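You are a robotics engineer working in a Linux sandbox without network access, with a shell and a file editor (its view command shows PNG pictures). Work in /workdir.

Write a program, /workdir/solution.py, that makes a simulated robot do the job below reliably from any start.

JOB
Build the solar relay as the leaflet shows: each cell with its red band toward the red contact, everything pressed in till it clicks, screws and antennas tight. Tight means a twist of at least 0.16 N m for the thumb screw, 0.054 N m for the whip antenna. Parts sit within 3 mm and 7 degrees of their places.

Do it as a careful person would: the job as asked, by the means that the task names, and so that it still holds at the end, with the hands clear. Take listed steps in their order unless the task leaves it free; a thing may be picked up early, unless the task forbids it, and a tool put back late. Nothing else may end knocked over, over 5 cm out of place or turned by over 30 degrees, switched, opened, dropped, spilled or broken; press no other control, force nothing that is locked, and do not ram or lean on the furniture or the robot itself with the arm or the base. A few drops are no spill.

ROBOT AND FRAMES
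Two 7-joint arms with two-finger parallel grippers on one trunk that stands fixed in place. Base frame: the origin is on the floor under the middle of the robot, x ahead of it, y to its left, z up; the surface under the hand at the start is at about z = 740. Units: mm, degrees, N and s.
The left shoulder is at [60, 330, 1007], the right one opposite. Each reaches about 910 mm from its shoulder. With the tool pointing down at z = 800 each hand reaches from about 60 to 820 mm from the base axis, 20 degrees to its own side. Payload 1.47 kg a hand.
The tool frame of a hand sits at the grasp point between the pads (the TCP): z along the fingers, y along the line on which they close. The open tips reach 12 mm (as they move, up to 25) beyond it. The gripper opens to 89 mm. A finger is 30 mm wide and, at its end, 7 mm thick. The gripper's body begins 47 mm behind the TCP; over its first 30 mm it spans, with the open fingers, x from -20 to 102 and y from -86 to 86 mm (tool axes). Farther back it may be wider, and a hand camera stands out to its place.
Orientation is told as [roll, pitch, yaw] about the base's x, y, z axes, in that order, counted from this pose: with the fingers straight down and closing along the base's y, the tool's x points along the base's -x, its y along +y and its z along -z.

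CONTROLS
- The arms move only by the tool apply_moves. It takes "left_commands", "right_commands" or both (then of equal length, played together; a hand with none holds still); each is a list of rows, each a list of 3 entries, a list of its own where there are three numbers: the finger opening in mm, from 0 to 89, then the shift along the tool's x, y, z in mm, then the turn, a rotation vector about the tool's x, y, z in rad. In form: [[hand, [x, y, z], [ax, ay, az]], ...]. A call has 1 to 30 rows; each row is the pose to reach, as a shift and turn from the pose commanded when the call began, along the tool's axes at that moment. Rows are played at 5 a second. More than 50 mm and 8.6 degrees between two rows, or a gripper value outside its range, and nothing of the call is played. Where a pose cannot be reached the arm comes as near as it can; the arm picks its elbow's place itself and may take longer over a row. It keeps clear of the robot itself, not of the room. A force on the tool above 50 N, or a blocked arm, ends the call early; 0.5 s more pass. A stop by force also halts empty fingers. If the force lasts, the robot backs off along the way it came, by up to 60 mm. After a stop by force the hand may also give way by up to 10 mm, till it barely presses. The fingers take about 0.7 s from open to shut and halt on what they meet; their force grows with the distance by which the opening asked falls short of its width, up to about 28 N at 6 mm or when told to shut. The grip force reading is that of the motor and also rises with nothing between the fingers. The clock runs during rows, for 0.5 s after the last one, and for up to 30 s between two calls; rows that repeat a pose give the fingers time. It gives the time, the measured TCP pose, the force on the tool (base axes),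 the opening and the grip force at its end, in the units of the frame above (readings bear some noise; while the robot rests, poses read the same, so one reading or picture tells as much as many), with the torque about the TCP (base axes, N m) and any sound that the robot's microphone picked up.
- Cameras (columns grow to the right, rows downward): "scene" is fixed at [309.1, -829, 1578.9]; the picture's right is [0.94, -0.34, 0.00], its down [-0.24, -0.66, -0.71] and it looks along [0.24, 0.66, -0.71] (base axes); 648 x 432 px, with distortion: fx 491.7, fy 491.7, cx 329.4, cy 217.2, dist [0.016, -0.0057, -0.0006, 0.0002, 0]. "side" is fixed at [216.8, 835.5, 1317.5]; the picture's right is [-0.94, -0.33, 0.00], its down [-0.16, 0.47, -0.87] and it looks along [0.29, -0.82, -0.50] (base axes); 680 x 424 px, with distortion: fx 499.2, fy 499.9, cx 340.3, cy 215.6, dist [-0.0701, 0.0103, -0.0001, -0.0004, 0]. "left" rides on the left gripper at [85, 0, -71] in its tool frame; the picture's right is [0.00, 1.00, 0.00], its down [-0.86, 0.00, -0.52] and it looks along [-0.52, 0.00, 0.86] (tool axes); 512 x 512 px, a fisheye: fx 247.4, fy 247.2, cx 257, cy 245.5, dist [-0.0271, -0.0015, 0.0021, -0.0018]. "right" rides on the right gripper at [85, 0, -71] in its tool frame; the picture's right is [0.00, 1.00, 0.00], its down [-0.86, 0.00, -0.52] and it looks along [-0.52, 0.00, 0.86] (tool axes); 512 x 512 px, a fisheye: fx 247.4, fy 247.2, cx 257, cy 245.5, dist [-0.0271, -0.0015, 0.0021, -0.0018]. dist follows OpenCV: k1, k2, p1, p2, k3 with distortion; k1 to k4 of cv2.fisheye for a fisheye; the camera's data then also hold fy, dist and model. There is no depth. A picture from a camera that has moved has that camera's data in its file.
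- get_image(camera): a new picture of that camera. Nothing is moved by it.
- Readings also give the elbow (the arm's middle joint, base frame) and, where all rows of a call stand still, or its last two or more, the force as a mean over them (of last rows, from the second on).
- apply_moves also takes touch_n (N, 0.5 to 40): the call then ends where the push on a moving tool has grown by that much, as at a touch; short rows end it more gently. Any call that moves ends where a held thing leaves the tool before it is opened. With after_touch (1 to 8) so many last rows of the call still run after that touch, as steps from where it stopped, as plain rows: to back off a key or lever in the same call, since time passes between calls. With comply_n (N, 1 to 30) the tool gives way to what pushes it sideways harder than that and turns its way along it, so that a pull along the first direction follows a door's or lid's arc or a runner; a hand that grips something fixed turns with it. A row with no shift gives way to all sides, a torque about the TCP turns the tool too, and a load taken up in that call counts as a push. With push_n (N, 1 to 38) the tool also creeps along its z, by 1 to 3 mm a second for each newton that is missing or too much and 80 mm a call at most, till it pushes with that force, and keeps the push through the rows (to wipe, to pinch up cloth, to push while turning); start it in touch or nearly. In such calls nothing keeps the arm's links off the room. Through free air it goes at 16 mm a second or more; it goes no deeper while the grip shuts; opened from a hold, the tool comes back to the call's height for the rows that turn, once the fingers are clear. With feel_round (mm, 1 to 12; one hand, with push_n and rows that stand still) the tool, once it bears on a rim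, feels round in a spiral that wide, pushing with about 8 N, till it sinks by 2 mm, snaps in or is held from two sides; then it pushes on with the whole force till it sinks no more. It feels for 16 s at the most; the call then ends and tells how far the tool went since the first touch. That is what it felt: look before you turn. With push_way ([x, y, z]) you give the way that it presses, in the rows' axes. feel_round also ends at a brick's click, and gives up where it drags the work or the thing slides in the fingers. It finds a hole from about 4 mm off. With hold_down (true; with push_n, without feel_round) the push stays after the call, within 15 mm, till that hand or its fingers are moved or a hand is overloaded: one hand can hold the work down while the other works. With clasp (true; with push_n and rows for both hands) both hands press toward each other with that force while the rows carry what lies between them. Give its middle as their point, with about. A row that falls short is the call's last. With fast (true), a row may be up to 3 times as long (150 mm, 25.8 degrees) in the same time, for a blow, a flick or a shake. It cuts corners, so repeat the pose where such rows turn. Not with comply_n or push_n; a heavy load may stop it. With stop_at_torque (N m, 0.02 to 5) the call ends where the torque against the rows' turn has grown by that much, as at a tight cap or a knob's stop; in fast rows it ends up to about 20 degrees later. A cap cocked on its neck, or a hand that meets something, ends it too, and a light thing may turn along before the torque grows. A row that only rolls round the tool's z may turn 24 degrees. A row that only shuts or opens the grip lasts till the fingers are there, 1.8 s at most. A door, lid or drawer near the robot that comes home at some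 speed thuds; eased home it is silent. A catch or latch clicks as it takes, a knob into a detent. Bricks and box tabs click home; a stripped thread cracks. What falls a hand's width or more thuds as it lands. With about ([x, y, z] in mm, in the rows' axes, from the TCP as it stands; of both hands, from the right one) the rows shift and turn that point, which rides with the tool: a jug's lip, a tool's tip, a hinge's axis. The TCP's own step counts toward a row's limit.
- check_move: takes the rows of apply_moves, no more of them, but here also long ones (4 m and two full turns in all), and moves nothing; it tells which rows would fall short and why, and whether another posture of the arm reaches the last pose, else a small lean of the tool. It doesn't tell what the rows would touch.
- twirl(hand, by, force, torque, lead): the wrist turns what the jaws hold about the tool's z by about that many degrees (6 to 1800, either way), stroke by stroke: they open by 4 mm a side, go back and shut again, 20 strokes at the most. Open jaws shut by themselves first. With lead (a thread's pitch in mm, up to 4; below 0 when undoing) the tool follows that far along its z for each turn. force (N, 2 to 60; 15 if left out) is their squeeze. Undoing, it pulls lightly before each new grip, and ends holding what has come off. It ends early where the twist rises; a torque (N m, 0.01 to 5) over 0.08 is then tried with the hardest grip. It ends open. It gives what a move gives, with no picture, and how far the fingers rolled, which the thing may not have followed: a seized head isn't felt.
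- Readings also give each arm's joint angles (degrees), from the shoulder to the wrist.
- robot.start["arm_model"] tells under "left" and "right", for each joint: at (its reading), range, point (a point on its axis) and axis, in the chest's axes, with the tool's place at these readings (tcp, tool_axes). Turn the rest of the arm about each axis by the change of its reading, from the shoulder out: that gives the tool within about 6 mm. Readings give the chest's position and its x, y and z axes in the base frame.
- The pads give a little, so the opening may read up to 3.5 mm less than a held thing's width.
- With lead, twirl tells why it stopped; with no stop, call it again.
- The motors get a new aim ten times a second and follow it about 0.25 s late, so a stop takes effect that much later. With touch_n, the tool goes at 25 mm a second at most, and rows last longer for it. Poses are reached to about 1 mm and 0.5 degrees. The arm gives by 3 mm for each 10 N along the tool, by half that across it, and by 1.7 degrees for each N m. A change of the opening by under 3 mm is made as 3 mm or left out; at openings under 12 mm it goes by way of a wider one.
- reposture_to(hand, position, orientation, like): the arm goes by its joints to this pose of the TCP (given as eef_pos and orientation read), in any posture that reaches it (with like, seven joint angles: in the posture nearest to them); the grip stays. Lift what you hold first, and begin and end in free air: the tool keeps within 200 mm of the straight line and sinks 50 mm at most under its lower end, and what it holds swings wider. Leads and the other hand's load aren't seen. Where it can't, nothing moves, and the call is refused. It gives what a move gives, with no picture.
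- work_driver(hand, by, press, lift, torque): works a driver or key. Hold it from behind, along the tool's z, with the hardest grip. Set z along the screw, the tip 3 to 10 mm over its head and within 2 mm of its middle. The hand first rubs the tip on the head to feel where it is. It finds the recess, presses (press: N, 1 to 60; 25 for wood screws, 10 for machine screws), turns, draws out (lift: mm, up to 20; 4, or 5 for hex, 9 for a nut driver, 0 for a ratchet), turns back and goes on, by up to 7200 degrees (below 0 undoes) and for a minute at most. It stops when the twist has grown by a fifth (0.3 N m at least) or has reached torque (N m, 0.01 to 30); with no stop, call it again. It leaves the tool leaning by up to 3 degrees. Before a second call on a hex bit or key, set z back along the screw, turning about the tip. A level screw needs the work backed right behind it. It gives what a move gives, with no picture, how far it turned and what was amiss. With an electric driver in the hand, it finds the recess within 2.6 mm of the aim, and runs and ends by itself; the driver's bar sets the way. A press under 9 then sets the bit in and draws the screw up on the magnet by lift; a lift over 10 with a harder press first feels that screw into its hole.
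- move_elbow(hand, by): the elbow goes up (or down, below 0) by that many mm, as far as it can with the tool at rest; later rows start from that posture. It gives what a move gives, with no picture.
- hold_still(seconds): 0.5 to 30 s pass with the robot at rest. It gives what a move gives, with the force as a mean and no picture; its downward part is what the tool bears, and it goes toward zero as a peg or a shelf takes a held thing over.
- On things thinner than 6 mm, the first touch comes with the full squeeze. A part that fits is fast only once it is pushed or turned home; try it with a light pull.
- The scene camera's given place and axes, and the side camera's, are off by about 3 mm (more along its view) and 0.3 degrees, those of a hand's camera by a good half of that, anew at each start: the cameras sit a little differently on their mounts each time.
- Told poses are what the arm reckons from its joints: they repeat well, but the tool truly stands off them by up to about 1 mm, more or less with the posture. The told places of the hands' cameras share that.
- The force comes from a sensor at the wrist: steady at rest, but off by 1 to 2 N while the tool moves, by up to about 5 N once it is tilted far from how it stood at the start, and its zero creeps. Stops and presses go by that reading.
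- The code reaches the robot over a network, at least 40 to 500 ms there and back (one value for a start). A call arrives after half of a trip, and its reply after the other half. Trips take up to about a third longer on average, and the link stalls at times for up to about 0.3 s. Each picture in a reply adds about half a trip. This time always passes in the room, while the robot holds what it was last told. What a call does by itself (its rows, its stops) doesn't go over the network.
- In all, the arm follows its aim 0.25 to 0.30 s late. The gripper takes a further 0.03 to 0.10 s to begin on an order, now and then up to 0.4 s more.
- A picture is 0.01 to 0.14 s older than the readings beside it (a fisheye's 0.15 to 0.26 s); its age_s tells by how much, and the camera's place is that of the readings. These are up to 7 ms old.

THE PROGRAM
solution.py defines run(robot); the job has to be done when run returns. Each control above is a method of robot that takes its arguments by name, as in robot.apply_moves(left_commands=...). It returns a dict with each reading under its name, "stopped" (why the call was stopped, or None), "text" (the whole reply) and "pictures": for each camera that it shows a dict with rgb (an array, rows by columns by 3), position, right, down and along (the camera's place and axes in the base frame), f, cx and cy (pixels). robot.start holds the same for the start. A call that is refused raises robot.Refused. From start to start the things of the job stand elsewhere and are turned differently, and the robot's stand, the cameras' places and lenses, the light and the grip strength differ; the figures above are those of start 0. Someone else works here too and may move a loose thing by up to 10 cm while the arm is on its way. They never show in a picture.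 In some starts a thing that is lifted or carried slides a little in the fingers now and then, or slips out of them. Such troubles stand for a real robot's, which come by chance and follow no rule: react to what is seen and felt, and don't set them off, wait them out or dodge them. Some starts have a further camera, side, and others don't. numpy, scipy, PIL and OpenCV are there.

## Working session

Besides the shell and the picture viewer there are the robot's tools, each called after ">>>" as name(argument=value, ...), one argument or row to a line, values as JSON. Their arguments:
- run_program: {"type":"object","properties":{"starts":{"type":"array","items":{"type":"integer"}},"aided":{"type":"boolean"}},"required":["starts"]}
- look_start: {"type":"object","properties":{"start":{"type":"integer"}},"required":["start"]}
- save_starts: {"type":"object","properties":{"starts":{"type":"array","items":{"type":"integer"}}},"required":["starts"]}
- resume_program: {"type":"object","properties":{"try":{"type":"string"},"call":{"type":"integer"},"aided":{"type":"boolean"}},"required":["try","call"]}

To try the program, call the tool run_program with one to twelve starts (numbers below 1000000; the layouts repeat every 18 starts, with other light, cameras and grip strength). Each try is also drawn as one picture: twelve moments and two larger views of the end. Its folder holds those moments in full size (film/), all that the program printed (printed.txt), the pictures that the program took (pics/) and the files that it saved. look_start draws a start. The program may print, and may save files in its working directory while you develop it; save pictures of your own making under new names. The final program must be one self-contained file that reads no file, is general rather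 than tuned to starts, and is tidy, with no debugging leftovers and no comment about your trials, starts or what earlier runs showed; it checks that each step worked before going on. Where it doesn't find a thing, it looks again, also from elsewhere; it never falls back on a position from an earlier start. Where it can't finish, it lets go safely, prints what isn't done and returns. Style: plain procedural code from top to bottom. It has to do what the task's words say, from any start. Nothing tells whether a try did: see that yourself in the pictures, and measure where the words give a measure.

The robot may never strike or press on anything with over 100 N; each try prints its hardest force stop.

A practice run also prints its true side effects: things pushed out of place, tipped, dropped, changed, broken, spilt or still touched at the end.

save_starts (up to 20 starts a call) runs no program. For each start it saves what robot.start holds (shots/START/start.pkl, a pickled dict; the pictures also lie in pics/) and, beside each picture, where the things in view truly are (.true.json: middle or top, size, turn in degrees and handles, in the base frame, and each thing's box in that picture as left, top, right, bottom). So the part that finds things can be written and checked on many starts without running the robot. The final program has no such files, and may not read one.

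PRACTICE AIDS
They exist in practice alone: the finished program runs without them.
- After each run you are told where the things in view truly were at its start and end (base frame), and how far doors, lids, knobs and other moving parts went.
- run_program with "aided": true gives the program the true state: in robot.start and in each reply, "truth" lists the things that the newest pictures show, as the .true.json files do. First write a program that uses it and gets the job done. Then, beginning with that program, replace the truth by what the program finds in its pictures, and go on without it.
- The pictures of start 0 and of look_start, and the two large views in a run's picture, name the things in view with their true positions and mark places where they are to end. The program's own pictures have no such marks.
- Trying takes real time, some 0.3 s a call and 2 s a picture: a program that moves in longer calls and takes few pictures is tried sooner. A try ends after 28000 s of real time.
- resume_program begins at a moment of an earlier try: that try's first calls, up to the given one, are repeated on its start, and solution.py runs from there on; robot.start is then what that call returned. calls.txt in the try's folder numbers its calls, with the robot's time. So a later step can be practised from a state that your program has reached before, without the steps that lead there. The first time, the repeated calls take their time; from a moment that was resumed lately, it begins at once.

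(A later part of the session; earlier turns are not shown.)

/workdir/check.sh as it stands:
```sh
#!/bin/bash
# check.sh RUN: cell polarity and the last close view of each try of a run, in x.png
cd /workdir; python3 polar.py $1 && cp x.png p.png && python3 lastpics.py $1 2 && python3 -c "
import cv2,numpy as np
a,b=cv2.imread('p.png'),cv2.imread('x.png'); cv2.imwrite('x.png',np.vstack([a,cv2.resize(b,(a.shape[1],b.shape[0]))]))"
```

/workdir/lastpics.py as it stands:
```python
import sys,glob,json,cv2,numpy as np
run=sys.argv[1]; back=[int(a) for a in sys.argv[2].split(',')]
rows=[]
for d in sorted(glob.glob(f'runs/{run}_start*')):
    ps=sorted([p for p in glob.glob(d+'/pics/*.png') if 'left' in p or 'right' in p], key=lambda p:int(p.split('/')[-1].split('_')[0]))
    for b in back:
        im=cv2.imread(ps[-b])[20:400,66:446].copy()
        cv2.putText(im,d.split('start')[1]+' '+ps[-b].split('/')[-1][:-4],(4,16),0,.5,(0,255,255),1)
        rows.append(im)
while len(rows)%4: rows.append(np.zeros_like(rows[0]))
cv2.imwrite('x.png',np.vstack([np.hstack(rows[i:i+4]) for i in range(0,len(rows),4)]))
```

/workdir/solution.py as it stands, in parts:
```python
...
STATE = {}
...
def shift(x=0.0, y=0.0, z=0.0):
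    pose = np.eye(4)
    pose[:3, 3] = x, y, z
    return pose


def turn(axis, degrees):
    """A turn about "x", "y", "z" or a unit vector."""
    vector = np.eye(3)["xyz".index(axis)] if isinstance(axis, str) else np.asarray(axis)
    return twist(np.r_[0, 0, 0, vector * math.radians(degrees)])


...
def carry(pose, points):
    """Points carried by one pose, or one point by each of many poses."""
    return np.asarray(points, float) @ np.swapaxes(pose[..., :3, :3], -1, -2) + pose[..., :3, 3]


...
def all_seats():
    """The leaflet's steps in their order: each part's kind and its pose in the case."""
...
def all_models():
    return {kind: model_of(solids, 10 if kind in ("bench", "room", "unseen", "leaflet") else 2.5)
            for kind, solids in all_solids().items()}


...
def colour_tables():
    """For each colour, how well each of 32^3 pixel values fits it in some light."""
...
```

View /workdir/x.png

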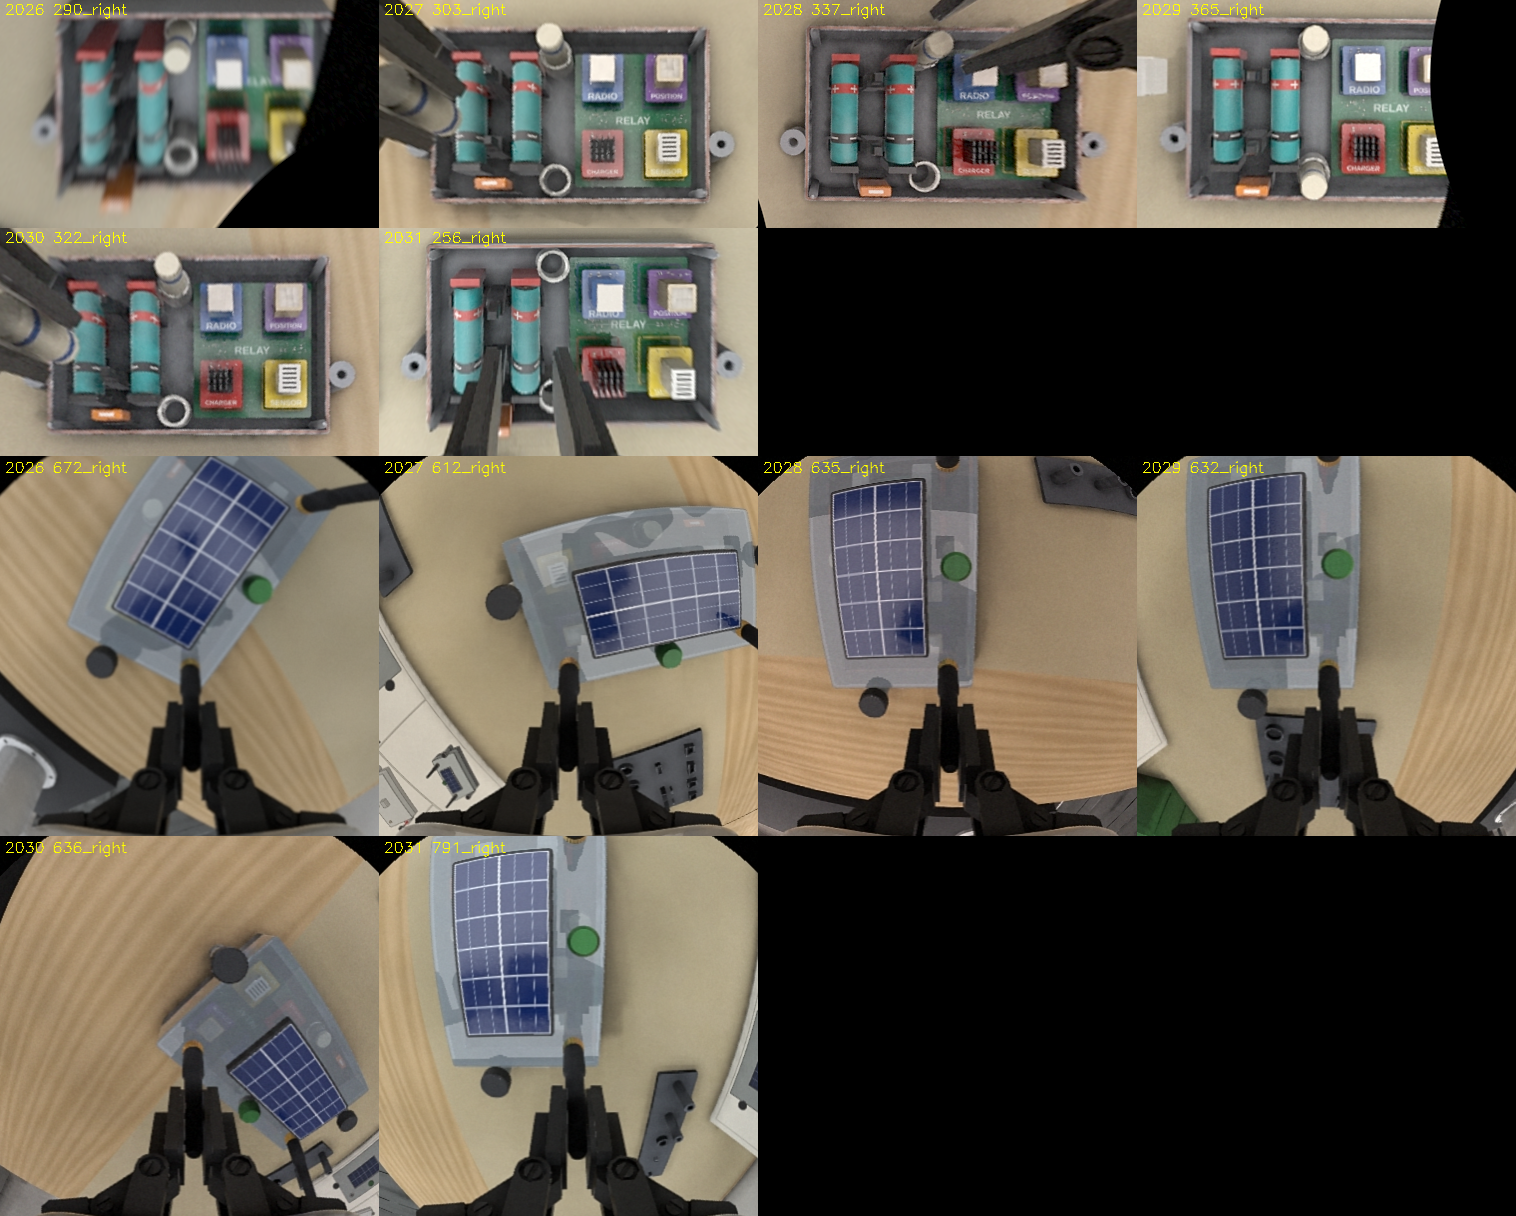

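>>> run_program(
  starts=[2032,2033,2034,2035,2036,2037],
)

```text
start 2032: the program ran to its end; ended at 1438 s after 578 calls; force stops 0; side effects: none; picture: runs/045_start2032/film.png
truly, at the start (base frame, mm): relay case middle [458.0, -69.0, 758.0], turned 168.0 degrees; drying capsule middle [480.0, 145.0, 748.0], turned -90.0 degrees; drying capsule middle [457.0, 46.0, 755.0], turned 175.0 degrees; relay lid middle [588.0, -378.0, 765.0], turned -78.0 degrees; radio module middle [686.0, -164.0, 749.0], turned 39.0 degrees; position module middle [702.0, -105.0, 749.0], turned 60.0 degrees; charger module middle [382.0, 55.0, 750.0], turned -105.0 degrees; sensor module middle [414.0, 124.0, 750.0], turned -161.0 degrees; lithium cell middle [409.0, 187.0, 749.0], turned -61.0 degrees; lithium cell middle [775.0, 329.0, 749.0], turned -4.0 degrees; fuse middle [691.0, -217.0, 743.0], turned -31.0 degrees; cell keeper middle [515.0, 275.0, 746.0], turned -107.0 degrees; cell keeper middle [793.0, 174.0, 746.0], turned 98.0 degrees; thumb screw middle [557.0, -203.0, 751.0], turned -1.0 degrees; thumb screw middle [390.0, -219.0, 751.0], turned 153.0 degrees; vent cap middle [740.0, -257.0, 749.0], turned 17.0 degrees
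truly, at the end (base frame, mm): relay case middle [450.0, -73.0, 758.0], turned 168.0 degrees; drying capsule middle [452.0, -118.0, 759.0], turned -143.0 degrees; drying capsule middle [471.0, -32.0, 759.0], turned -163.0 degrees; relay lid middle [451.0, -72.0, 785.0], turned 168.0 degrees; radio module middle [423.0, -93.0, 758.0], turned 167.0 degrees; position module middle [380.0, -84.0, 758.0], turned 168.0 degrees; charger module middle [434.0, -42.0, 758.0], turned 168.0 degrees; sensor module middle [391.0, -33.0, 758.0], turned 168.0 degrees; lithium cell middle [517.0, -87.0, 757.0], turned 168.0 degrees; lithium cell middle [480.0, -79.0, 757.0], turned 168.0 degrees; fuse middle [508.0, -36.0, 762.0], turned 168.0 degrees; cell keeper middle [494.0, -104.0, 773.0], turned -12.0 degrees; cell keeper middle [503.0, -61.0, 773.0], turned -12.0 degrees; thumb screw middle [555.0, -75.0, 779.0], turned -167.0 degrees; thumb screw middle [354.0, -31.0, 779.0], turned 116.0 degrees; vent cap middle [441.0, -116.0, 800.0], turned -125.0 degrees
Trouble: the radio0 is not between the fingers
Fitted: radio
Fitted: position
Fitted: charger
Fitted: sensor
Fitted: fuse
Fitted: cell
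Fitted: cell
Fitted: capsule
Fitted: capsule
Fitted: keeper
Fitted: keeper
Fitted: lid
Fitted: screw
Fitted: screw
Fitted: panel
Fitted: vent
Fitted: antenna
Fitted: antenna
The relay is built.

start 2033: the program ran to its end; ended at 1587 s after 650 calls; force stops 0; side effects: none; picture: runs/045_start2033/film.png
truly, at the start (base frame, mm): relay case middle [625.0, -308.0, 758.0], turned 175.0 degrees; drying capsule middle [463.0, -342.0, 755.0], turned 3.0 degrees; drying capsule middle [327.0, -120.0, 755.0], turned 66.0 degrees; relay lid middle [516.0, -549.0, 765.0], turned -8.0 degrees; radio module middle [516.0, -187.0, 749.0], turned -167.0 degrees; position module middle [494.0, 114.0, 749.0], turned -109.0 degrees; charger module middle [752.0, -198.0, 750.0], turned -39.0 degrees; sensor module middle [391.0, -266.0, 750.0], turned 84.0 degrees; lithium cell middle [613.0, 56.0, 753.0], turned 39.0 degrees; lithium cell middle [693.0, 116.0, 749.0], turned -84.0 degrees; fuse middle [421.0, -39.0, 743.0], turned 135.0 degrees; cell keeper middle [407.0, 50.0, 746.0], turned -118.0 degrees; cell keeper middle [662.0, 188.0, 746.0], turned 159.0 degrees; thumb screw middle [746.0, -443.0, 751.0], turned -26.0 degrees; thumb screw middle [565.0, -769.0, 751.0], turned 58.0 degrees; vent cap middle [575.0, -407.0, 749.0], turned -22.0 degrees
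truly, at the end (base frame, mm): relay case middle [618.0, -308.0, 758.0], turned 175.0 degrees; drying capsule middle [625.0, -353.0, 759.0], turned -10.0 degrees; drying capsule middle [633.0, -265.0, 759.0], turned 126.0 degrees; relay lid middle [618.0, -308.0, 785.0], turned 175.0 degrees; radio module middle [594.0, -332.0, 758.0], turned 175.0 degrees; position module middle [550.0, -328.0, 758.0], turned 175.0 degrees; charger module middle [598.0, -280.0, 758.0], turned 175.0 degrees; sensor module middle [555.0, -276.0, 758.0], turned 175.0 degrees; lithium cell middle [648.0, -311.0, 757.0], turned 175.0 degrees; lithium cell middle [686.0, -314.0, 757.0], turned 175.0 degrees; fuse middle [671.0, -265.0, 762.0], turned 175.0 degrees; cell keeper middle [665.0, -335.0, 773.0], turned 175.0 degrees; cell keeper middle [669.0, -291.0, 773.0], turned 175.0 degrees; thumb screw middle [517.0, -279.0, 779.0], turned -163.0 degrees; thumb screw middle [722.0, -298.0, 779.0], turned -125.0 degrees; vent cap middle [614.0, -353.0, 800.0], turned 163.0 degrees
Fitted: radio
Fitted: position
Fitted: charger
Fitted: sensor
Fitted: fuse
Fitted: cell
Fitted: cell
Fitted: capsule
Fitted: capsule
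Fitted: keeper
Fitted: keeper
Fitted: lid
Fitted: screw
Trouble: the screw1 slipped out of the fingers
Fitted: screw
Fitted: panel
Fitted: vent
Fitted: antenna
Trouble: the antenna1 slipped out of the fingers
Fitted: antenna
The relay is built.

start 2034: the program ran to its end; ended at 1353 s after 535 calls; force stops 0; side effects: none; picture: runs/045_start2034/film.png
truly, at the start (base frame, mm): relay case middle [579.0, -105.0, 758.0], turned -91.0 degrees; drying capsule middle [726.0, -4.0, 755.0], turned -20.0 degrees; drying capsule middle [370.0, 59.0, 755.0], turned 119.0 degrees; relay lid middle [442.0, -395.0, 765.0], turned -138.0 degrees; radio module middle [448.0, -226.0, 749.0], turned 101.0 degrees; position module middle [466.0, -105.0, 749.0], turned 38.0 degrees; charger module middle [771.0, 250.0, 750.0], turned -180.0 degrees; sensor module middle [556.0, 55.0, 756.0], turned 149.0 degrees; lithium cell middle [568.0, 369.0, 749.0], turned -163.0 degrees; lithium cell middle [341.0, 111.0, 749.0], turned 117.0 degrees; fuse middle [686.0, -97.0, 743.0], turned -105.0 degrees; cell keeper middle [352.0, 258.0, 746.0], turned 80.0 degrees; cell keeper middle [690.0, 188.0, 746.0], turned -140.0 degrees; thumb screw middle [765.0, -518.0, 751.0], turned -166.0 degrees; thumb screw middle [699.0, -191.0, 751.0], turned -37.0 degrees; vent cap middle [758.0, -137.0, 749.0], turned -108.0 degrees
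truly, at the end (base frame, mm): relay case middle [576.0, -107.0, 758.0], turned -91.0 degrees; drying capsule middle [621.0, -96.0, 759.0], turned 17.0 degrees; drying capsule middle [532.0, -95.0, 759.0], turned 116.0 degrees; relay lid middle [576.0, -107.0, 785.0], turned -91.0 degrees; radio module middle [602.0, -129.0, 758.0], turned -91.0 degrees; position module middle [601.0, -173.0, 758.0], turned -90.0 degrees; charger module middle [550.0, -128.0, 758.0], turned -91.0 degrees; sensor module middle [549.0, -172.0, 758.0], turned -91.0 degrees; lithium cell middle [577.0, -39.0, 757.0], turned -90.0 degrees; lithium cell middle [577.0, -77.0, 757.0], turned -91.0 degrees; fuse middle [529.0, -57.0, 762.0], turned 89.0 degrees; cell keeper middle [555.0, -57.0, 773.0], turned -91.0 degrees; cell keeper middle [599.0, -58.0, 773.0], turned 89.0 degrees; thumb screw middle [555.0, -209.0, 779.0], turned 25.0 degrees; thumb screw middle [558.0, -3.0, 779.0], turned 169.0 degrees; vent cap middle [621.0, -108.0, 800.0], turned 16.0 degrees
Fitted: radio
Fitted: position
Fitted: charger
Fitted: sensor
Fitted: fuse
Fitted: cell
Fitted: cell
Fitted: capsule
Fitted: capsule
Fitted: keeper
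Fitted: keeper
Fitted: lid
Fitted: screw
Fitted: screw
Fitted: panel
Fitted: vent
Fitted: antenna
Fitted: antenna
The relay is built.

start 2035: the program ran to its end; ended at 1449 s after 527 calls; force stops 0; side effects: none; picture: runs/045_start2035/film.png
truly, at the start (base frame, mm): relay case middle [429.0, -157.0, 758.0], turned 22.0 degrees; drying capsule middle [668.0, -179.0, 755.0], turned -58.0 degrees; drying capsule middle [680.0, -50.0, 755.0], turned -109.0 degrees; relay lid middle [542.0, -389.0, 765.0], turned 85.0 degrees; radio module middle [427.0, 123.0, 749.0], turned -127.0 degrees; position module middle [365.0, 22.0, 749.0], turned -108.0 degrees; charger module middle [557.0, 254.0, 750.0], turned -91.0 degrees; sensor module middle [509.0, 232.0, 750.0], turned 173.0 degrees; lithium cell middle [742.0, 230.0, 749.0], turned -176.0 degrees; lithium cell middle [722.0, 8.0, 749.0], turned -84.0 degrees; fuse middle [589.0, -244.0, 743.0], turned 134.0 degrees; cell keeper middle [428.0, -13.0, 746.0], turned 111.0 degrees; cell keeper middle [631.0, -89.0, 746.0], turned 91.0 degrees; thumb screw middle [617.0, -625.0, 751.0], turned -98.0 degrees; thumb screw middle [697.0, -119.0, 751.0], turned 63.0 degrees; vent cap middle [654.0, -570.0, 749.0], turned 159.0 degrees
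truly, at the end (base frame, mm): relay case middle [425.0, -156.0, 758.0], turned 23.0 degrees; drying capsule middle [397.0, -121.0, 759.0], turned 143.0 degrees; drying capsule middle [431.0, -201.0, 759.0], turned 134.0 degrees; relay lid middle [424.0, -157.0, 785.0], turned 23.0 degrees; radio module middle [435.0, -124.0, 758.0], turned 23.0 degrees; position module middle [475.0, -107.0, 758.0], turned 23.0 degrees; charger module middle [455.0, -172.0, 758.0], turned 23.0 degrees; sensor module middle [496.0, -155.0, 758.0], turned 23.0 degrees; lithium cell middle [397.0, -168.0, 757.0], turned 23.0 degrees; lithium cell middle [362.0, -183.0, 757.0], turned 23.0 degrees; fuse middle [398.0, -220.0, 762.0], turned 23.0 degrees; cell keeper middle [388.0, -196.0, 773.0], turned 23.0 degrees; cell keeper middle [371.0, -155.0, 773.0], turned 23.0 degrees; thumb screw middle [527.0, -135.0, 779.0], turned -81.0 degrees; thumb screw middle [338.0, -215.0, 779.0], turned -83.0 degrees; vent cap middle [407.0, -115.0, 800.0], turned -115.0 degrees
Fitted: radio
Fitted: position
Fitted: charger
Fitted: sensor
Fitted: fuse
Fitted: cell
Fitted: cell
Fitted: capsule
Fitted: capsule
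Fitted: keeper
Fitted: keeper
Fitted: lid
Fitted: screw
Fitted: screw
Fitted: panel
Fitted: vent
Fitted: antenna
Fitted: antenna
The relay is built.

start 2036: the program ran to its end; ended at 1594 s after 645 calls; force stops 1, the hardest at 50 N; side effects: none; picture: runs/045_start2036/film.png
truly, at the start (base frame, mm): relay case middle [627.0, -243.0, 758.0], turned 89.0 degrees; drying capsule middle [753.0, -187.0, 755.0], turned -87.0 degrees; drying capsule middle [537.0, -305.0, 755.0], turned -24.0 degrees; relay lid middle [378.0, -448.0, 765.0], turned 78.0 degrees; radio module middle [613.0, 161.0, 749.0], turned -124.0 degrees; position module middle [502.0, -403.0, 749.0], turned -154.0 degrees; charger module middle [754.0, 82.0, 750.0], turned -174.0 degrees; sensor module middle [489.0, -175.0, 750.0], turned 68.0 degrees; lithium cell middle [626.0, 106.0, 749.0], turned 108.0 degrees; lithium cell middle [463.0, 127.0, 749.0], turned -39.0 degrees; fuse middle [544.0, -44.0, 749.0], turned 16.0 degrees; cell keeper middle [402.0, 32.0, 746.0], turned -149.0 degrees; cell keeper middle [386.0, 124.0, 746.0], turned 155.0 degrees; thumb screw middle [867.0, -601.0, 751.0], turned 44.0 degrees; thumb screw middle [747.0, -499.0, 751.0], turned -62.0 degrees; vent cap middle [548.0, -550.0, 749.0], turned 12.0 degrees
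truly, at the end (base frame, mm): relay case middle [620.0, -245.0, 758.0], turned 89.0 degrees; drying capsule middle [663.0, -257.0, 759.0], turned -89.0 degrees; drying capsule middle [575.0, -255.0, 759.0], turned -85.0 degrees; relay lid middle [620.0, -245.0, 785.0], turned 89.0 degrees; radio module middle [594.0, -223.0, 758.0], turned 89.0 degrees; position module middle [595.0, -179.0, 758.0], turned 89.0 degrees; charger module middle [646.0, -224.0, 758.0], turned 89.0 degrees; sensor module middle [647.0, -180.0, 758.0], turned 89.0 degrees; lithium cell middle [619.0, -313.0, 757.0], turned 89.0 degrees; lithium cell middle [619.0, -275.0, 757.0], turned 89.0 degrees; fuse middle [667.0, -295.0, 762.0], turned 89.0 degrees; cell keeper middle [641.0, -295.0, 773.0], turned 89.0 degrees; cell keeper middle [597.0, -294.0, 773.0], turned 89.0 degrees; thumb screw middle [638.0, -349.0, 779.0], turned -48.0 degrees; thumb screw middle [642.0, -143.0, 779.0], turned -160.0 degrees; vent cap middle [575.0, -244.0, 800.0], turned 161.0 degrees
Fitted: radio
Fitted: position
Fitted: charger
Fitted: sensor
Fitted: fuse
Fitted: cell
Fitted: cell
Fitted: capsule
Fitted: capsule
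Fitted: keeper
Fitted: keeper
Fitted: lid
Fitted: screw
Trouble: there is no clear way
Fitted: screw
Trouble: the case0 is not where it was
Fitted: panel
Fitted: vent
Fitted: antenna
Fitted: antenna
The relay is built.

start 2037: the program ran to its end; ended at 1465 s after 592 calls; force stops 0; side effects: none; picture: runs/045_start2037/film.png
truly, at the start (base frame, mm): relay case middle [448.0, -171.0, 758.0], turned 84.0 degrees; drying capsule middle [653.0, -59.0, 755.0], turned -178.0 degrees; drying capsule middle [436.0, 120.0, 755.0], turned 21.0 degrees; relay lid middle [546.0, -462.0, 765.0], turned -101.0 degrees; radio module middle [704.0, -25.0, 749.0], turned 41.0 degrees; position module middle [371.0, 57.0, 749.0], turned 86.0 degrees; charger module middle [667.0, -134.0, 750.0], turned 59.0 degrees; sensor module middle [862.0, 117.0, 750.0], turned -52.0 degrees; lithium cell middle [599.0, 261.0, 749.0], turned -98.0 degrees; lithium cell middle [683.0, 330.0, 749.0], turned -114.0 degrees; fuse middle [434.0, -10.0, 743.0], turned -180.0 degrees; cell keeper middle [720.0, 210.0, 746.0], turned 129.0 degrees; cell keeper middle [730.0, 24.0, 746.0], turned 4.0 degrees; thumb screw middle [609.0, -112.0, 751.0], turned -111.0 degrees; thumb screw middle [572.0, -179.0, 751.0], turned -20.0 degrees; vent cap middle [728.0, -529.0, 749.0], turned 51.0 degrees
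truly, at the end (base frame, mm): relay case middle [442.0, -173.0, 758.0], turned 83.0 degrees; drying capsule middle [398.0, -179.0, 759.0], turned -159.0 degrees; drying capsule middle [485.0, -189.0, 759.0], turned -31.0 degrees; relay lid middle [443.0, -173.0, 785.0], turned 83.0 degrees; radio module middle [419.0, -148.0, 758.0], turned 83.0 degrees; position module middle [425.0, -104.0, 758.0], turned 83.0 degrees; charger module middle [471.0, -154.0, 758.0], turned 83.0 degrees; sensor module middle [476.0, -111.0, 758.0], turned 83.0 degrees; lithium cell middle [439.0, -203.0, 757.0], turned -97.0 degrees; lithium cell middle [434.0, -240.0, 757.0], turned 83.0 degrees; fuse middle [484.0, -227.0, 762.0], turned 83.0 degrees; cell keeper middle [458.0, -224.0, 773.0], turned 83.0 degrees; cell keeper middle [415.0, -219.0, 773.0], turned -97.0 degrees; thumb screw middle [475.0, -73.0, 779.0], turned -21.0 degrees; thumb screw middle [450.0, -277.0, 779.0], turned 120.0 degrees; vent cap middle [398.0, -167.0, 800.0], turned 122.0 degrees
Fitted: radio
Fitted: position
Fitted: charger
Trouble: the sensor0 slipped out of the fingers
Fitted: sensor
Fitted: fuse
Fitted: cell
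Fitted: cell
Fitted: capsule
Fitted: capsule
Fitted: keeper
Fitted: keeper
Fitted: lid
Fitted: screw
Fitted: screw
Trouble: the panel0 slipped out of the fingers
Fitted: panel
Fitted: vent
Fitted: antenna
Fitted: antenna
The relay is built.
```

>>> save_starts(
  starts=[2032,2033,2034,2035,2036,2037],
)

```text
shots/2032: start.pkl, pics/000_scene.true.json, pics/000_right.true.json, pics/000_left.true.json, pics/000_side.true.json
shots/2033: start.pkl, pics/000_scene.true.json, pics/000_right.true.json, pics/000_left.true.json, pics/000_side.true.json
shots/2034: start.pkl, pics/000_scene.true.json, pics/000_right.true.json, pics/000_left.true.json, pics/000_side.true.json
shots/2035: start.pkl, pics/000_scene.true.json, pics/000_right.true.json, pics/000_left.true.json, pics/000_side.true.json
shots/2036: start.pkl, pics/000_scene.true.json, pics/000_right.true.json, pics/000_left.true.json, pics/000_side.true.json
shots/2037: start.pkl, pics/000_scene.true.json, pics/000_right.true.json, pics/000_left.true.json, pics/000_side.true.json
```

```bash
cd /workdir; export OMP_NUM_THREADS=1; r=$(ls runs | tail -1 | cut -d_ -f1); echo $r; ./check.sh $r
```

```text
045
```

View /workdir/x.png

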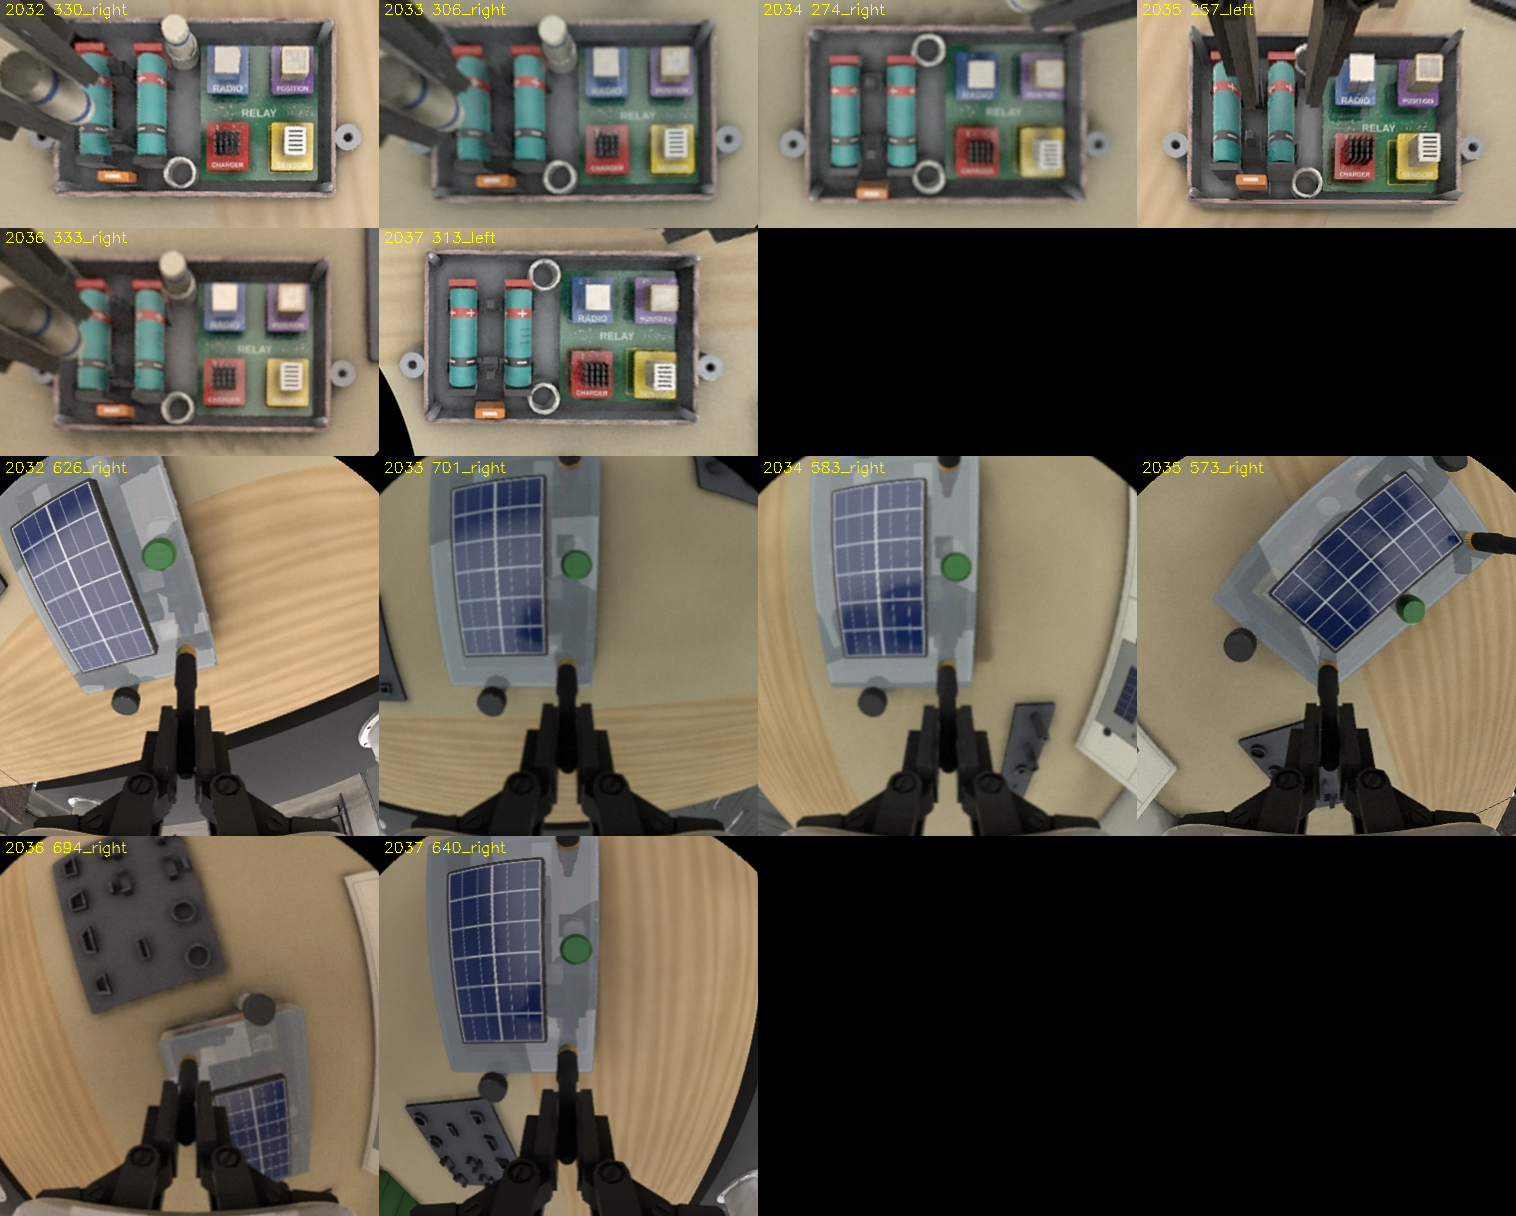

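```bash
cd /workdir; export OMP_NUM_THREADS=1; cat > measure.py <<'EOF'
import numpy as np, solution as S
# true end states as reported: case; then x y z yaw of capsule*2 lid radio position charger sensor cell*2 fuse keeper*2 screw*2 vent
D={2026:"459 -287 -161;456 -242 759;484 -325 759;458 -287 785 -161;446 -319 758 -162;405 -333 758 -161;430 -270 758 -161;388 -284 758 -161;523 -266 757 -161;487 -278 757 -161;490 -226 762 19;512 -292 773 19;498 -251 773 -161;355 -302 779;550 -235 779;473 -330 800",
2027:"533 -165 -9;515 -207 759;528 -119 759;533 -165 785 -8;558 -142 758 -9;602 -149 758 -9;551 -194 758 -8;594 -200 759 -8;465 -155 757 -9;503 -160 757 -8;477 -205 762 172;481 -179 773 171;488 -136 773 171;632 -200 779;428 -169 779;539 -120 800",
2028:"554 -168 -175;561 -123 759;569 -211 759;555 -168 785 -175;535 -196 758 -175;491 -200 758 -174;530 -144 758 -175;486 -149 758 -175;584 -166 757 -175;622 -162 757 -175;599 -116 762 -175;601 -142 773 5;605 -186 773 5;450 -158 779;655 -139 779;559 -213 800",
2029:"607 -161 92;651 -170 759;563 -173 759;607 -161 785 92;580 -139 758 92;579 -95 758 92;632 -138 759 91;631 -94 758 92;609 -229 757 92;608 -191 757 92;656 -208 762 92;630 -209 773 -89;586 -210 773 -89;624 -57 779;630 -263 779;562 -162 800",
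2030:"512 -218 171;530 -176 759;515 -264 759;512 -218 785 171;486 -240 758 171;443 -233 758 170;495 -189 758 170;451 -182 758 171;579 -229 757 170;542 -223 757 171;568 -179 762 171;557 -248 773 171;564 -204 773 170;617 -215 779;414 -181 779;505 -263 800",
2031:"573 -173 -91;618 -163 759;530 -161 759;573 -173 785 -91;599 -196 758 -91;598 -240 758 -91;547 -195 759 -91;546 -239 758 -91;574 -143 757 -91;574 -105 757 -91;526 -124 762 -91;552 -124 773 89;596 -125 773 -91;551 -276 779;555 -70 779;618 -174 800",
2032:"450 -73 168;452 -118 759;471 -32 759;451 -72 785 168;423 -93 758 167;380 -84 758 168;434 -42 758 168;391 -33 758 168;517 -87 757 168;480 -79 757 168;508 -36 762 168;494 -104 773 -12;503 -61 773 -12;555 -75 779;354 -31 779;441 -116 800",
2033:"618 -308 175;625 -353 759;633 -265 759;618 -308 785 175;594 -332 758 175;550 -328 758 175;598 -280 758 175;555 -276 758 175;648 -311 757 175;686 -314 757 175;671 -265 762 175;665 -335 773 175;669 -291 773 175;517 -279 779;722 -298 779;614 -353 800",
2034:"576 -107 -91;621 -96 759;532 -95 759;576 -107 785 -91;602 -129 758 -91;601 -173 758 -90;550 -128 758 -91;549 -172 758 -91;577 -39 757 -90;577 -77 757 -91;529 -57 762 89;555 -57 773 -91;599 -58 773 89;555 -209 779;558 -3 779;621 -108 800",
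2035:"425 -156 23;397 -121 759;431 -201 759;424 -157 785 23;435 -124 758 23;475 -107 758 23;455 -172 758 23;496 -155 758 23;397 -168 757 23;362 -183 757 23;398 -220 762 23;388 -196 773 23;371 -155 773 23;527 -135 779;338 -215 779;407 -115 800",
2036:"620 -245 89;663 -257 759;575 -255 759;620 -245 785 89;594 -223 758 89;595 -179 758 89;646 -224 758 89;647 -180 758 89;619 -313 757 89;619 -275 757 89;667 -295 762 89;641 -295 773 89;597 -294 773 89;638 -349 779;642 -143 779;575 -244 800",
2037:"442 -173 83;398 -179 759;485 -189 759;443 -173 785 83;419 -148 758 83;425 -104 758 83;471 -154 758 83;476 -111 758 83;439 -203 757 -97;434 -240 757 83;484 -227 762 83;458 -224 773 83;415 -219 773 -97;475 -73 779;450 -277 779;398 -167 800"}
K="capsule capsule lid radio position charger sensor cell cell fuse keeper keeper screw screw vent".split()
S.STATE['tables']=S.colour_tables(); M=S.all_models(); seats=S.all_seats()
for s,t in D.items():
    r=[list(map(float,p.split())) for p in t.split(';')]; c=S.shift(r[0][0],r[0][1],740)@S.turn('z',r[0][2]); worst=[];ang=[]
    for k,p in zip(K,r[1:]):
        worst.append((min(np.linalg.norm(S.carry(c@q,M[k]['middle'])-p[:3]) for kk,q in seats if kk==k),k))
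        if len(p)>3: ang.append(abs((p[3]-r[0][2]+90)%180-90))
    print(s,'worst %.1f mm (%s)'%max(worst),'worst turn',max(ang))
EOF
python3 measure.py; python3 - <<'EOF'
import cv2,glob,json,numpy as np
ims=[]
for d in sorted(glob.glob('runs/04[35]_start20*')):
    s=d.split('start')[1]; f=cv2.imread(d+'/film.png')[600:1000]
    ps=sorted(glob.glob(d+'/pics/*.png'),key=lambda p:int(p.split('/')[-1].split('_')[0]))
    a=cv2.resize(f[40:380,170:530],(280,264)); b=cv2.resize(cv2.imread(ps[-1])[0:400,40:470],(284,264))
    im=np.hstack([a,b]); cv2.putText(im,s,(4,18),0,.6,(0,255,255),2); ims.append(im)
cv2.imwrite('x.png',np.vstack([np.hstack(ims[i:i+3]) for i in range(0,12,3)]))
EOF
cat runs/04[35]_start20*/printed.txt | grep Trouble | sed -E 's/the [a-z]+[01] /X /' | sort | uniq -c; grep -l slipped runs/04[35]_start20*/printed.txt; md5sum solution.py; cmp solution.py runs/045_start2037/solution.py && echo same
```

```text
2026 worst 1.2 mm (cell) worst turn 1.0
2027 worst 1.4 mm (screw) worst turn 1.0
2028 worst 1.4 mm (screw) worst turn 1.0
2029 worst 1.2 mm (screw) worst turn 1.0
2030 worst 1.6 mm (screw) worst turn 1.0
2031 worst 1.1 mm (screw) worst turn 0.0
2032 worst 1.5 mm (screw) worst turn 1.0
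2033 worst 1.4 mm (screw) worst turn 0.0
2034 worst 1.4 mm (screw) worst turn 1.0
2035 worst 1.4 mm (screw) worst turn 0.0
2036 worst 1.2 mm (screw) worst turn 0.0
2037 worst 1.4 mm (screw) worst turn 0.0
      2 Trouble: X does not find its seat
      1 Trouble: X is not between the fingers
      4 Trouble: X is not where it was
      8 Trouble: X slipped out of the fingers
      1 Trouble: the fingers missed the position
      2 Trouble: there is no clear way
runs/043_start2026/printed.txt
runs/043_start2031/printed.txt
runs/045_start2033/printed.txt
runs/045_start2037/printed.txt
c83ed3baa5cd2e42e60780684dafb840  solution.py
same
```

View /workdir/x.png

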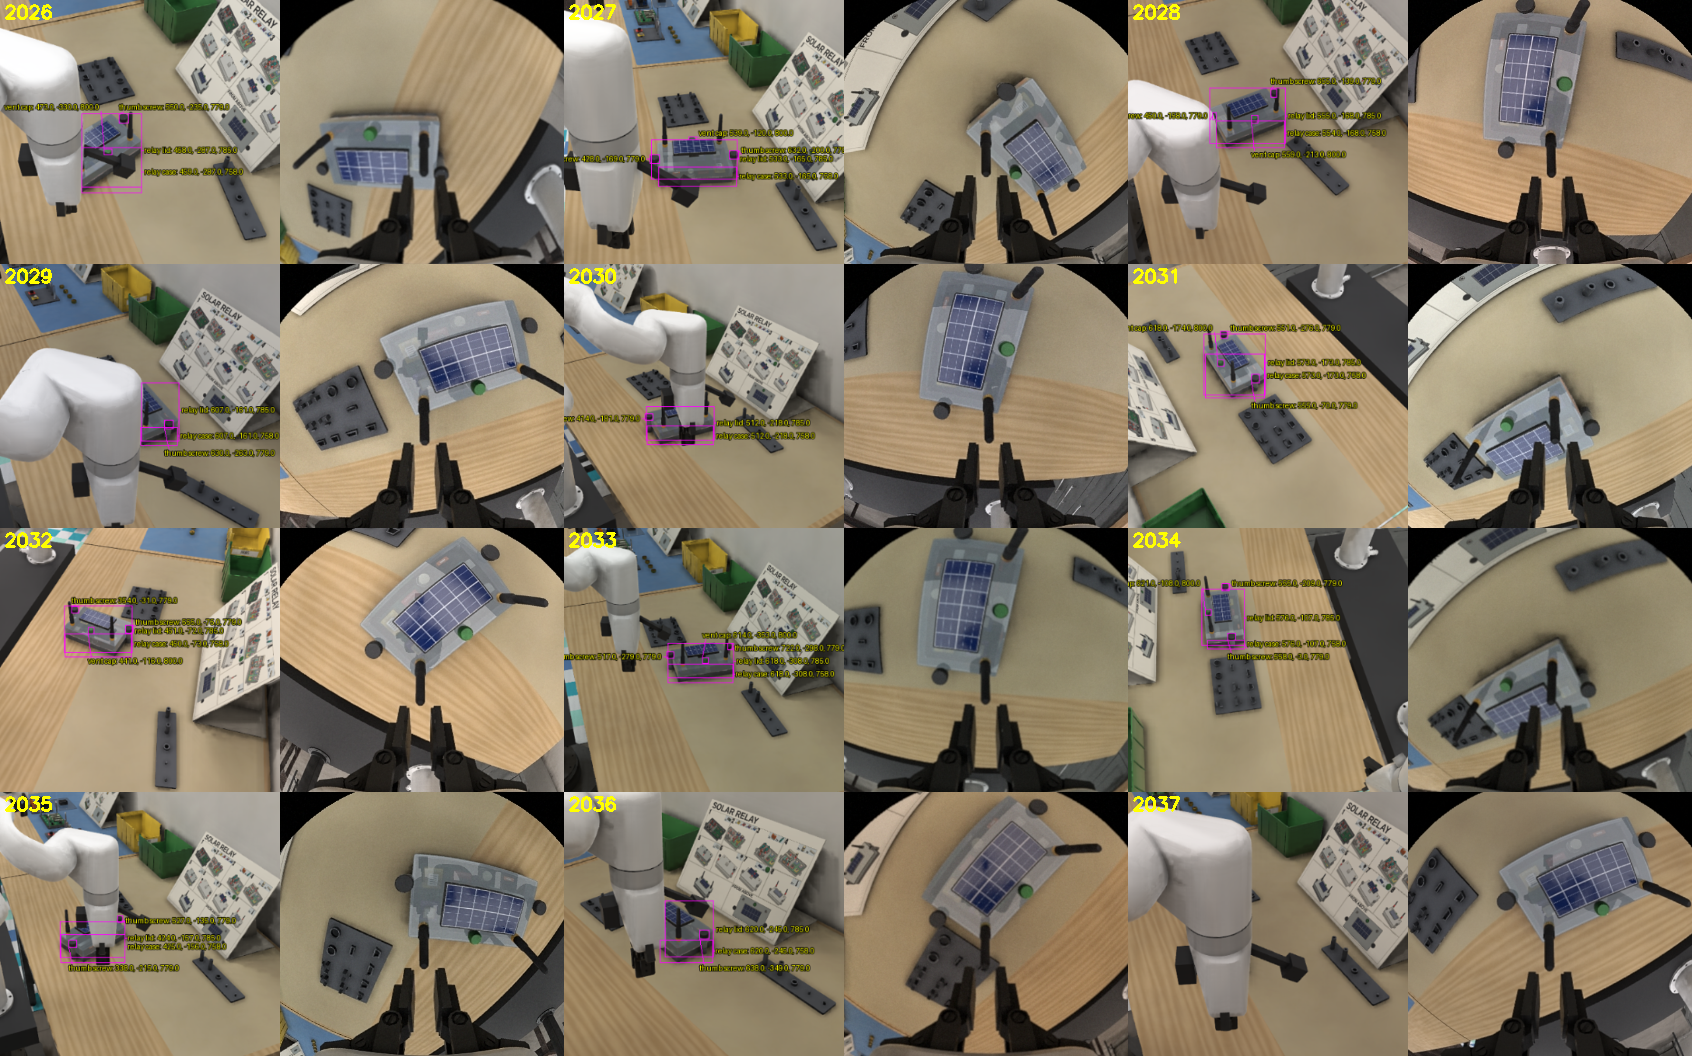

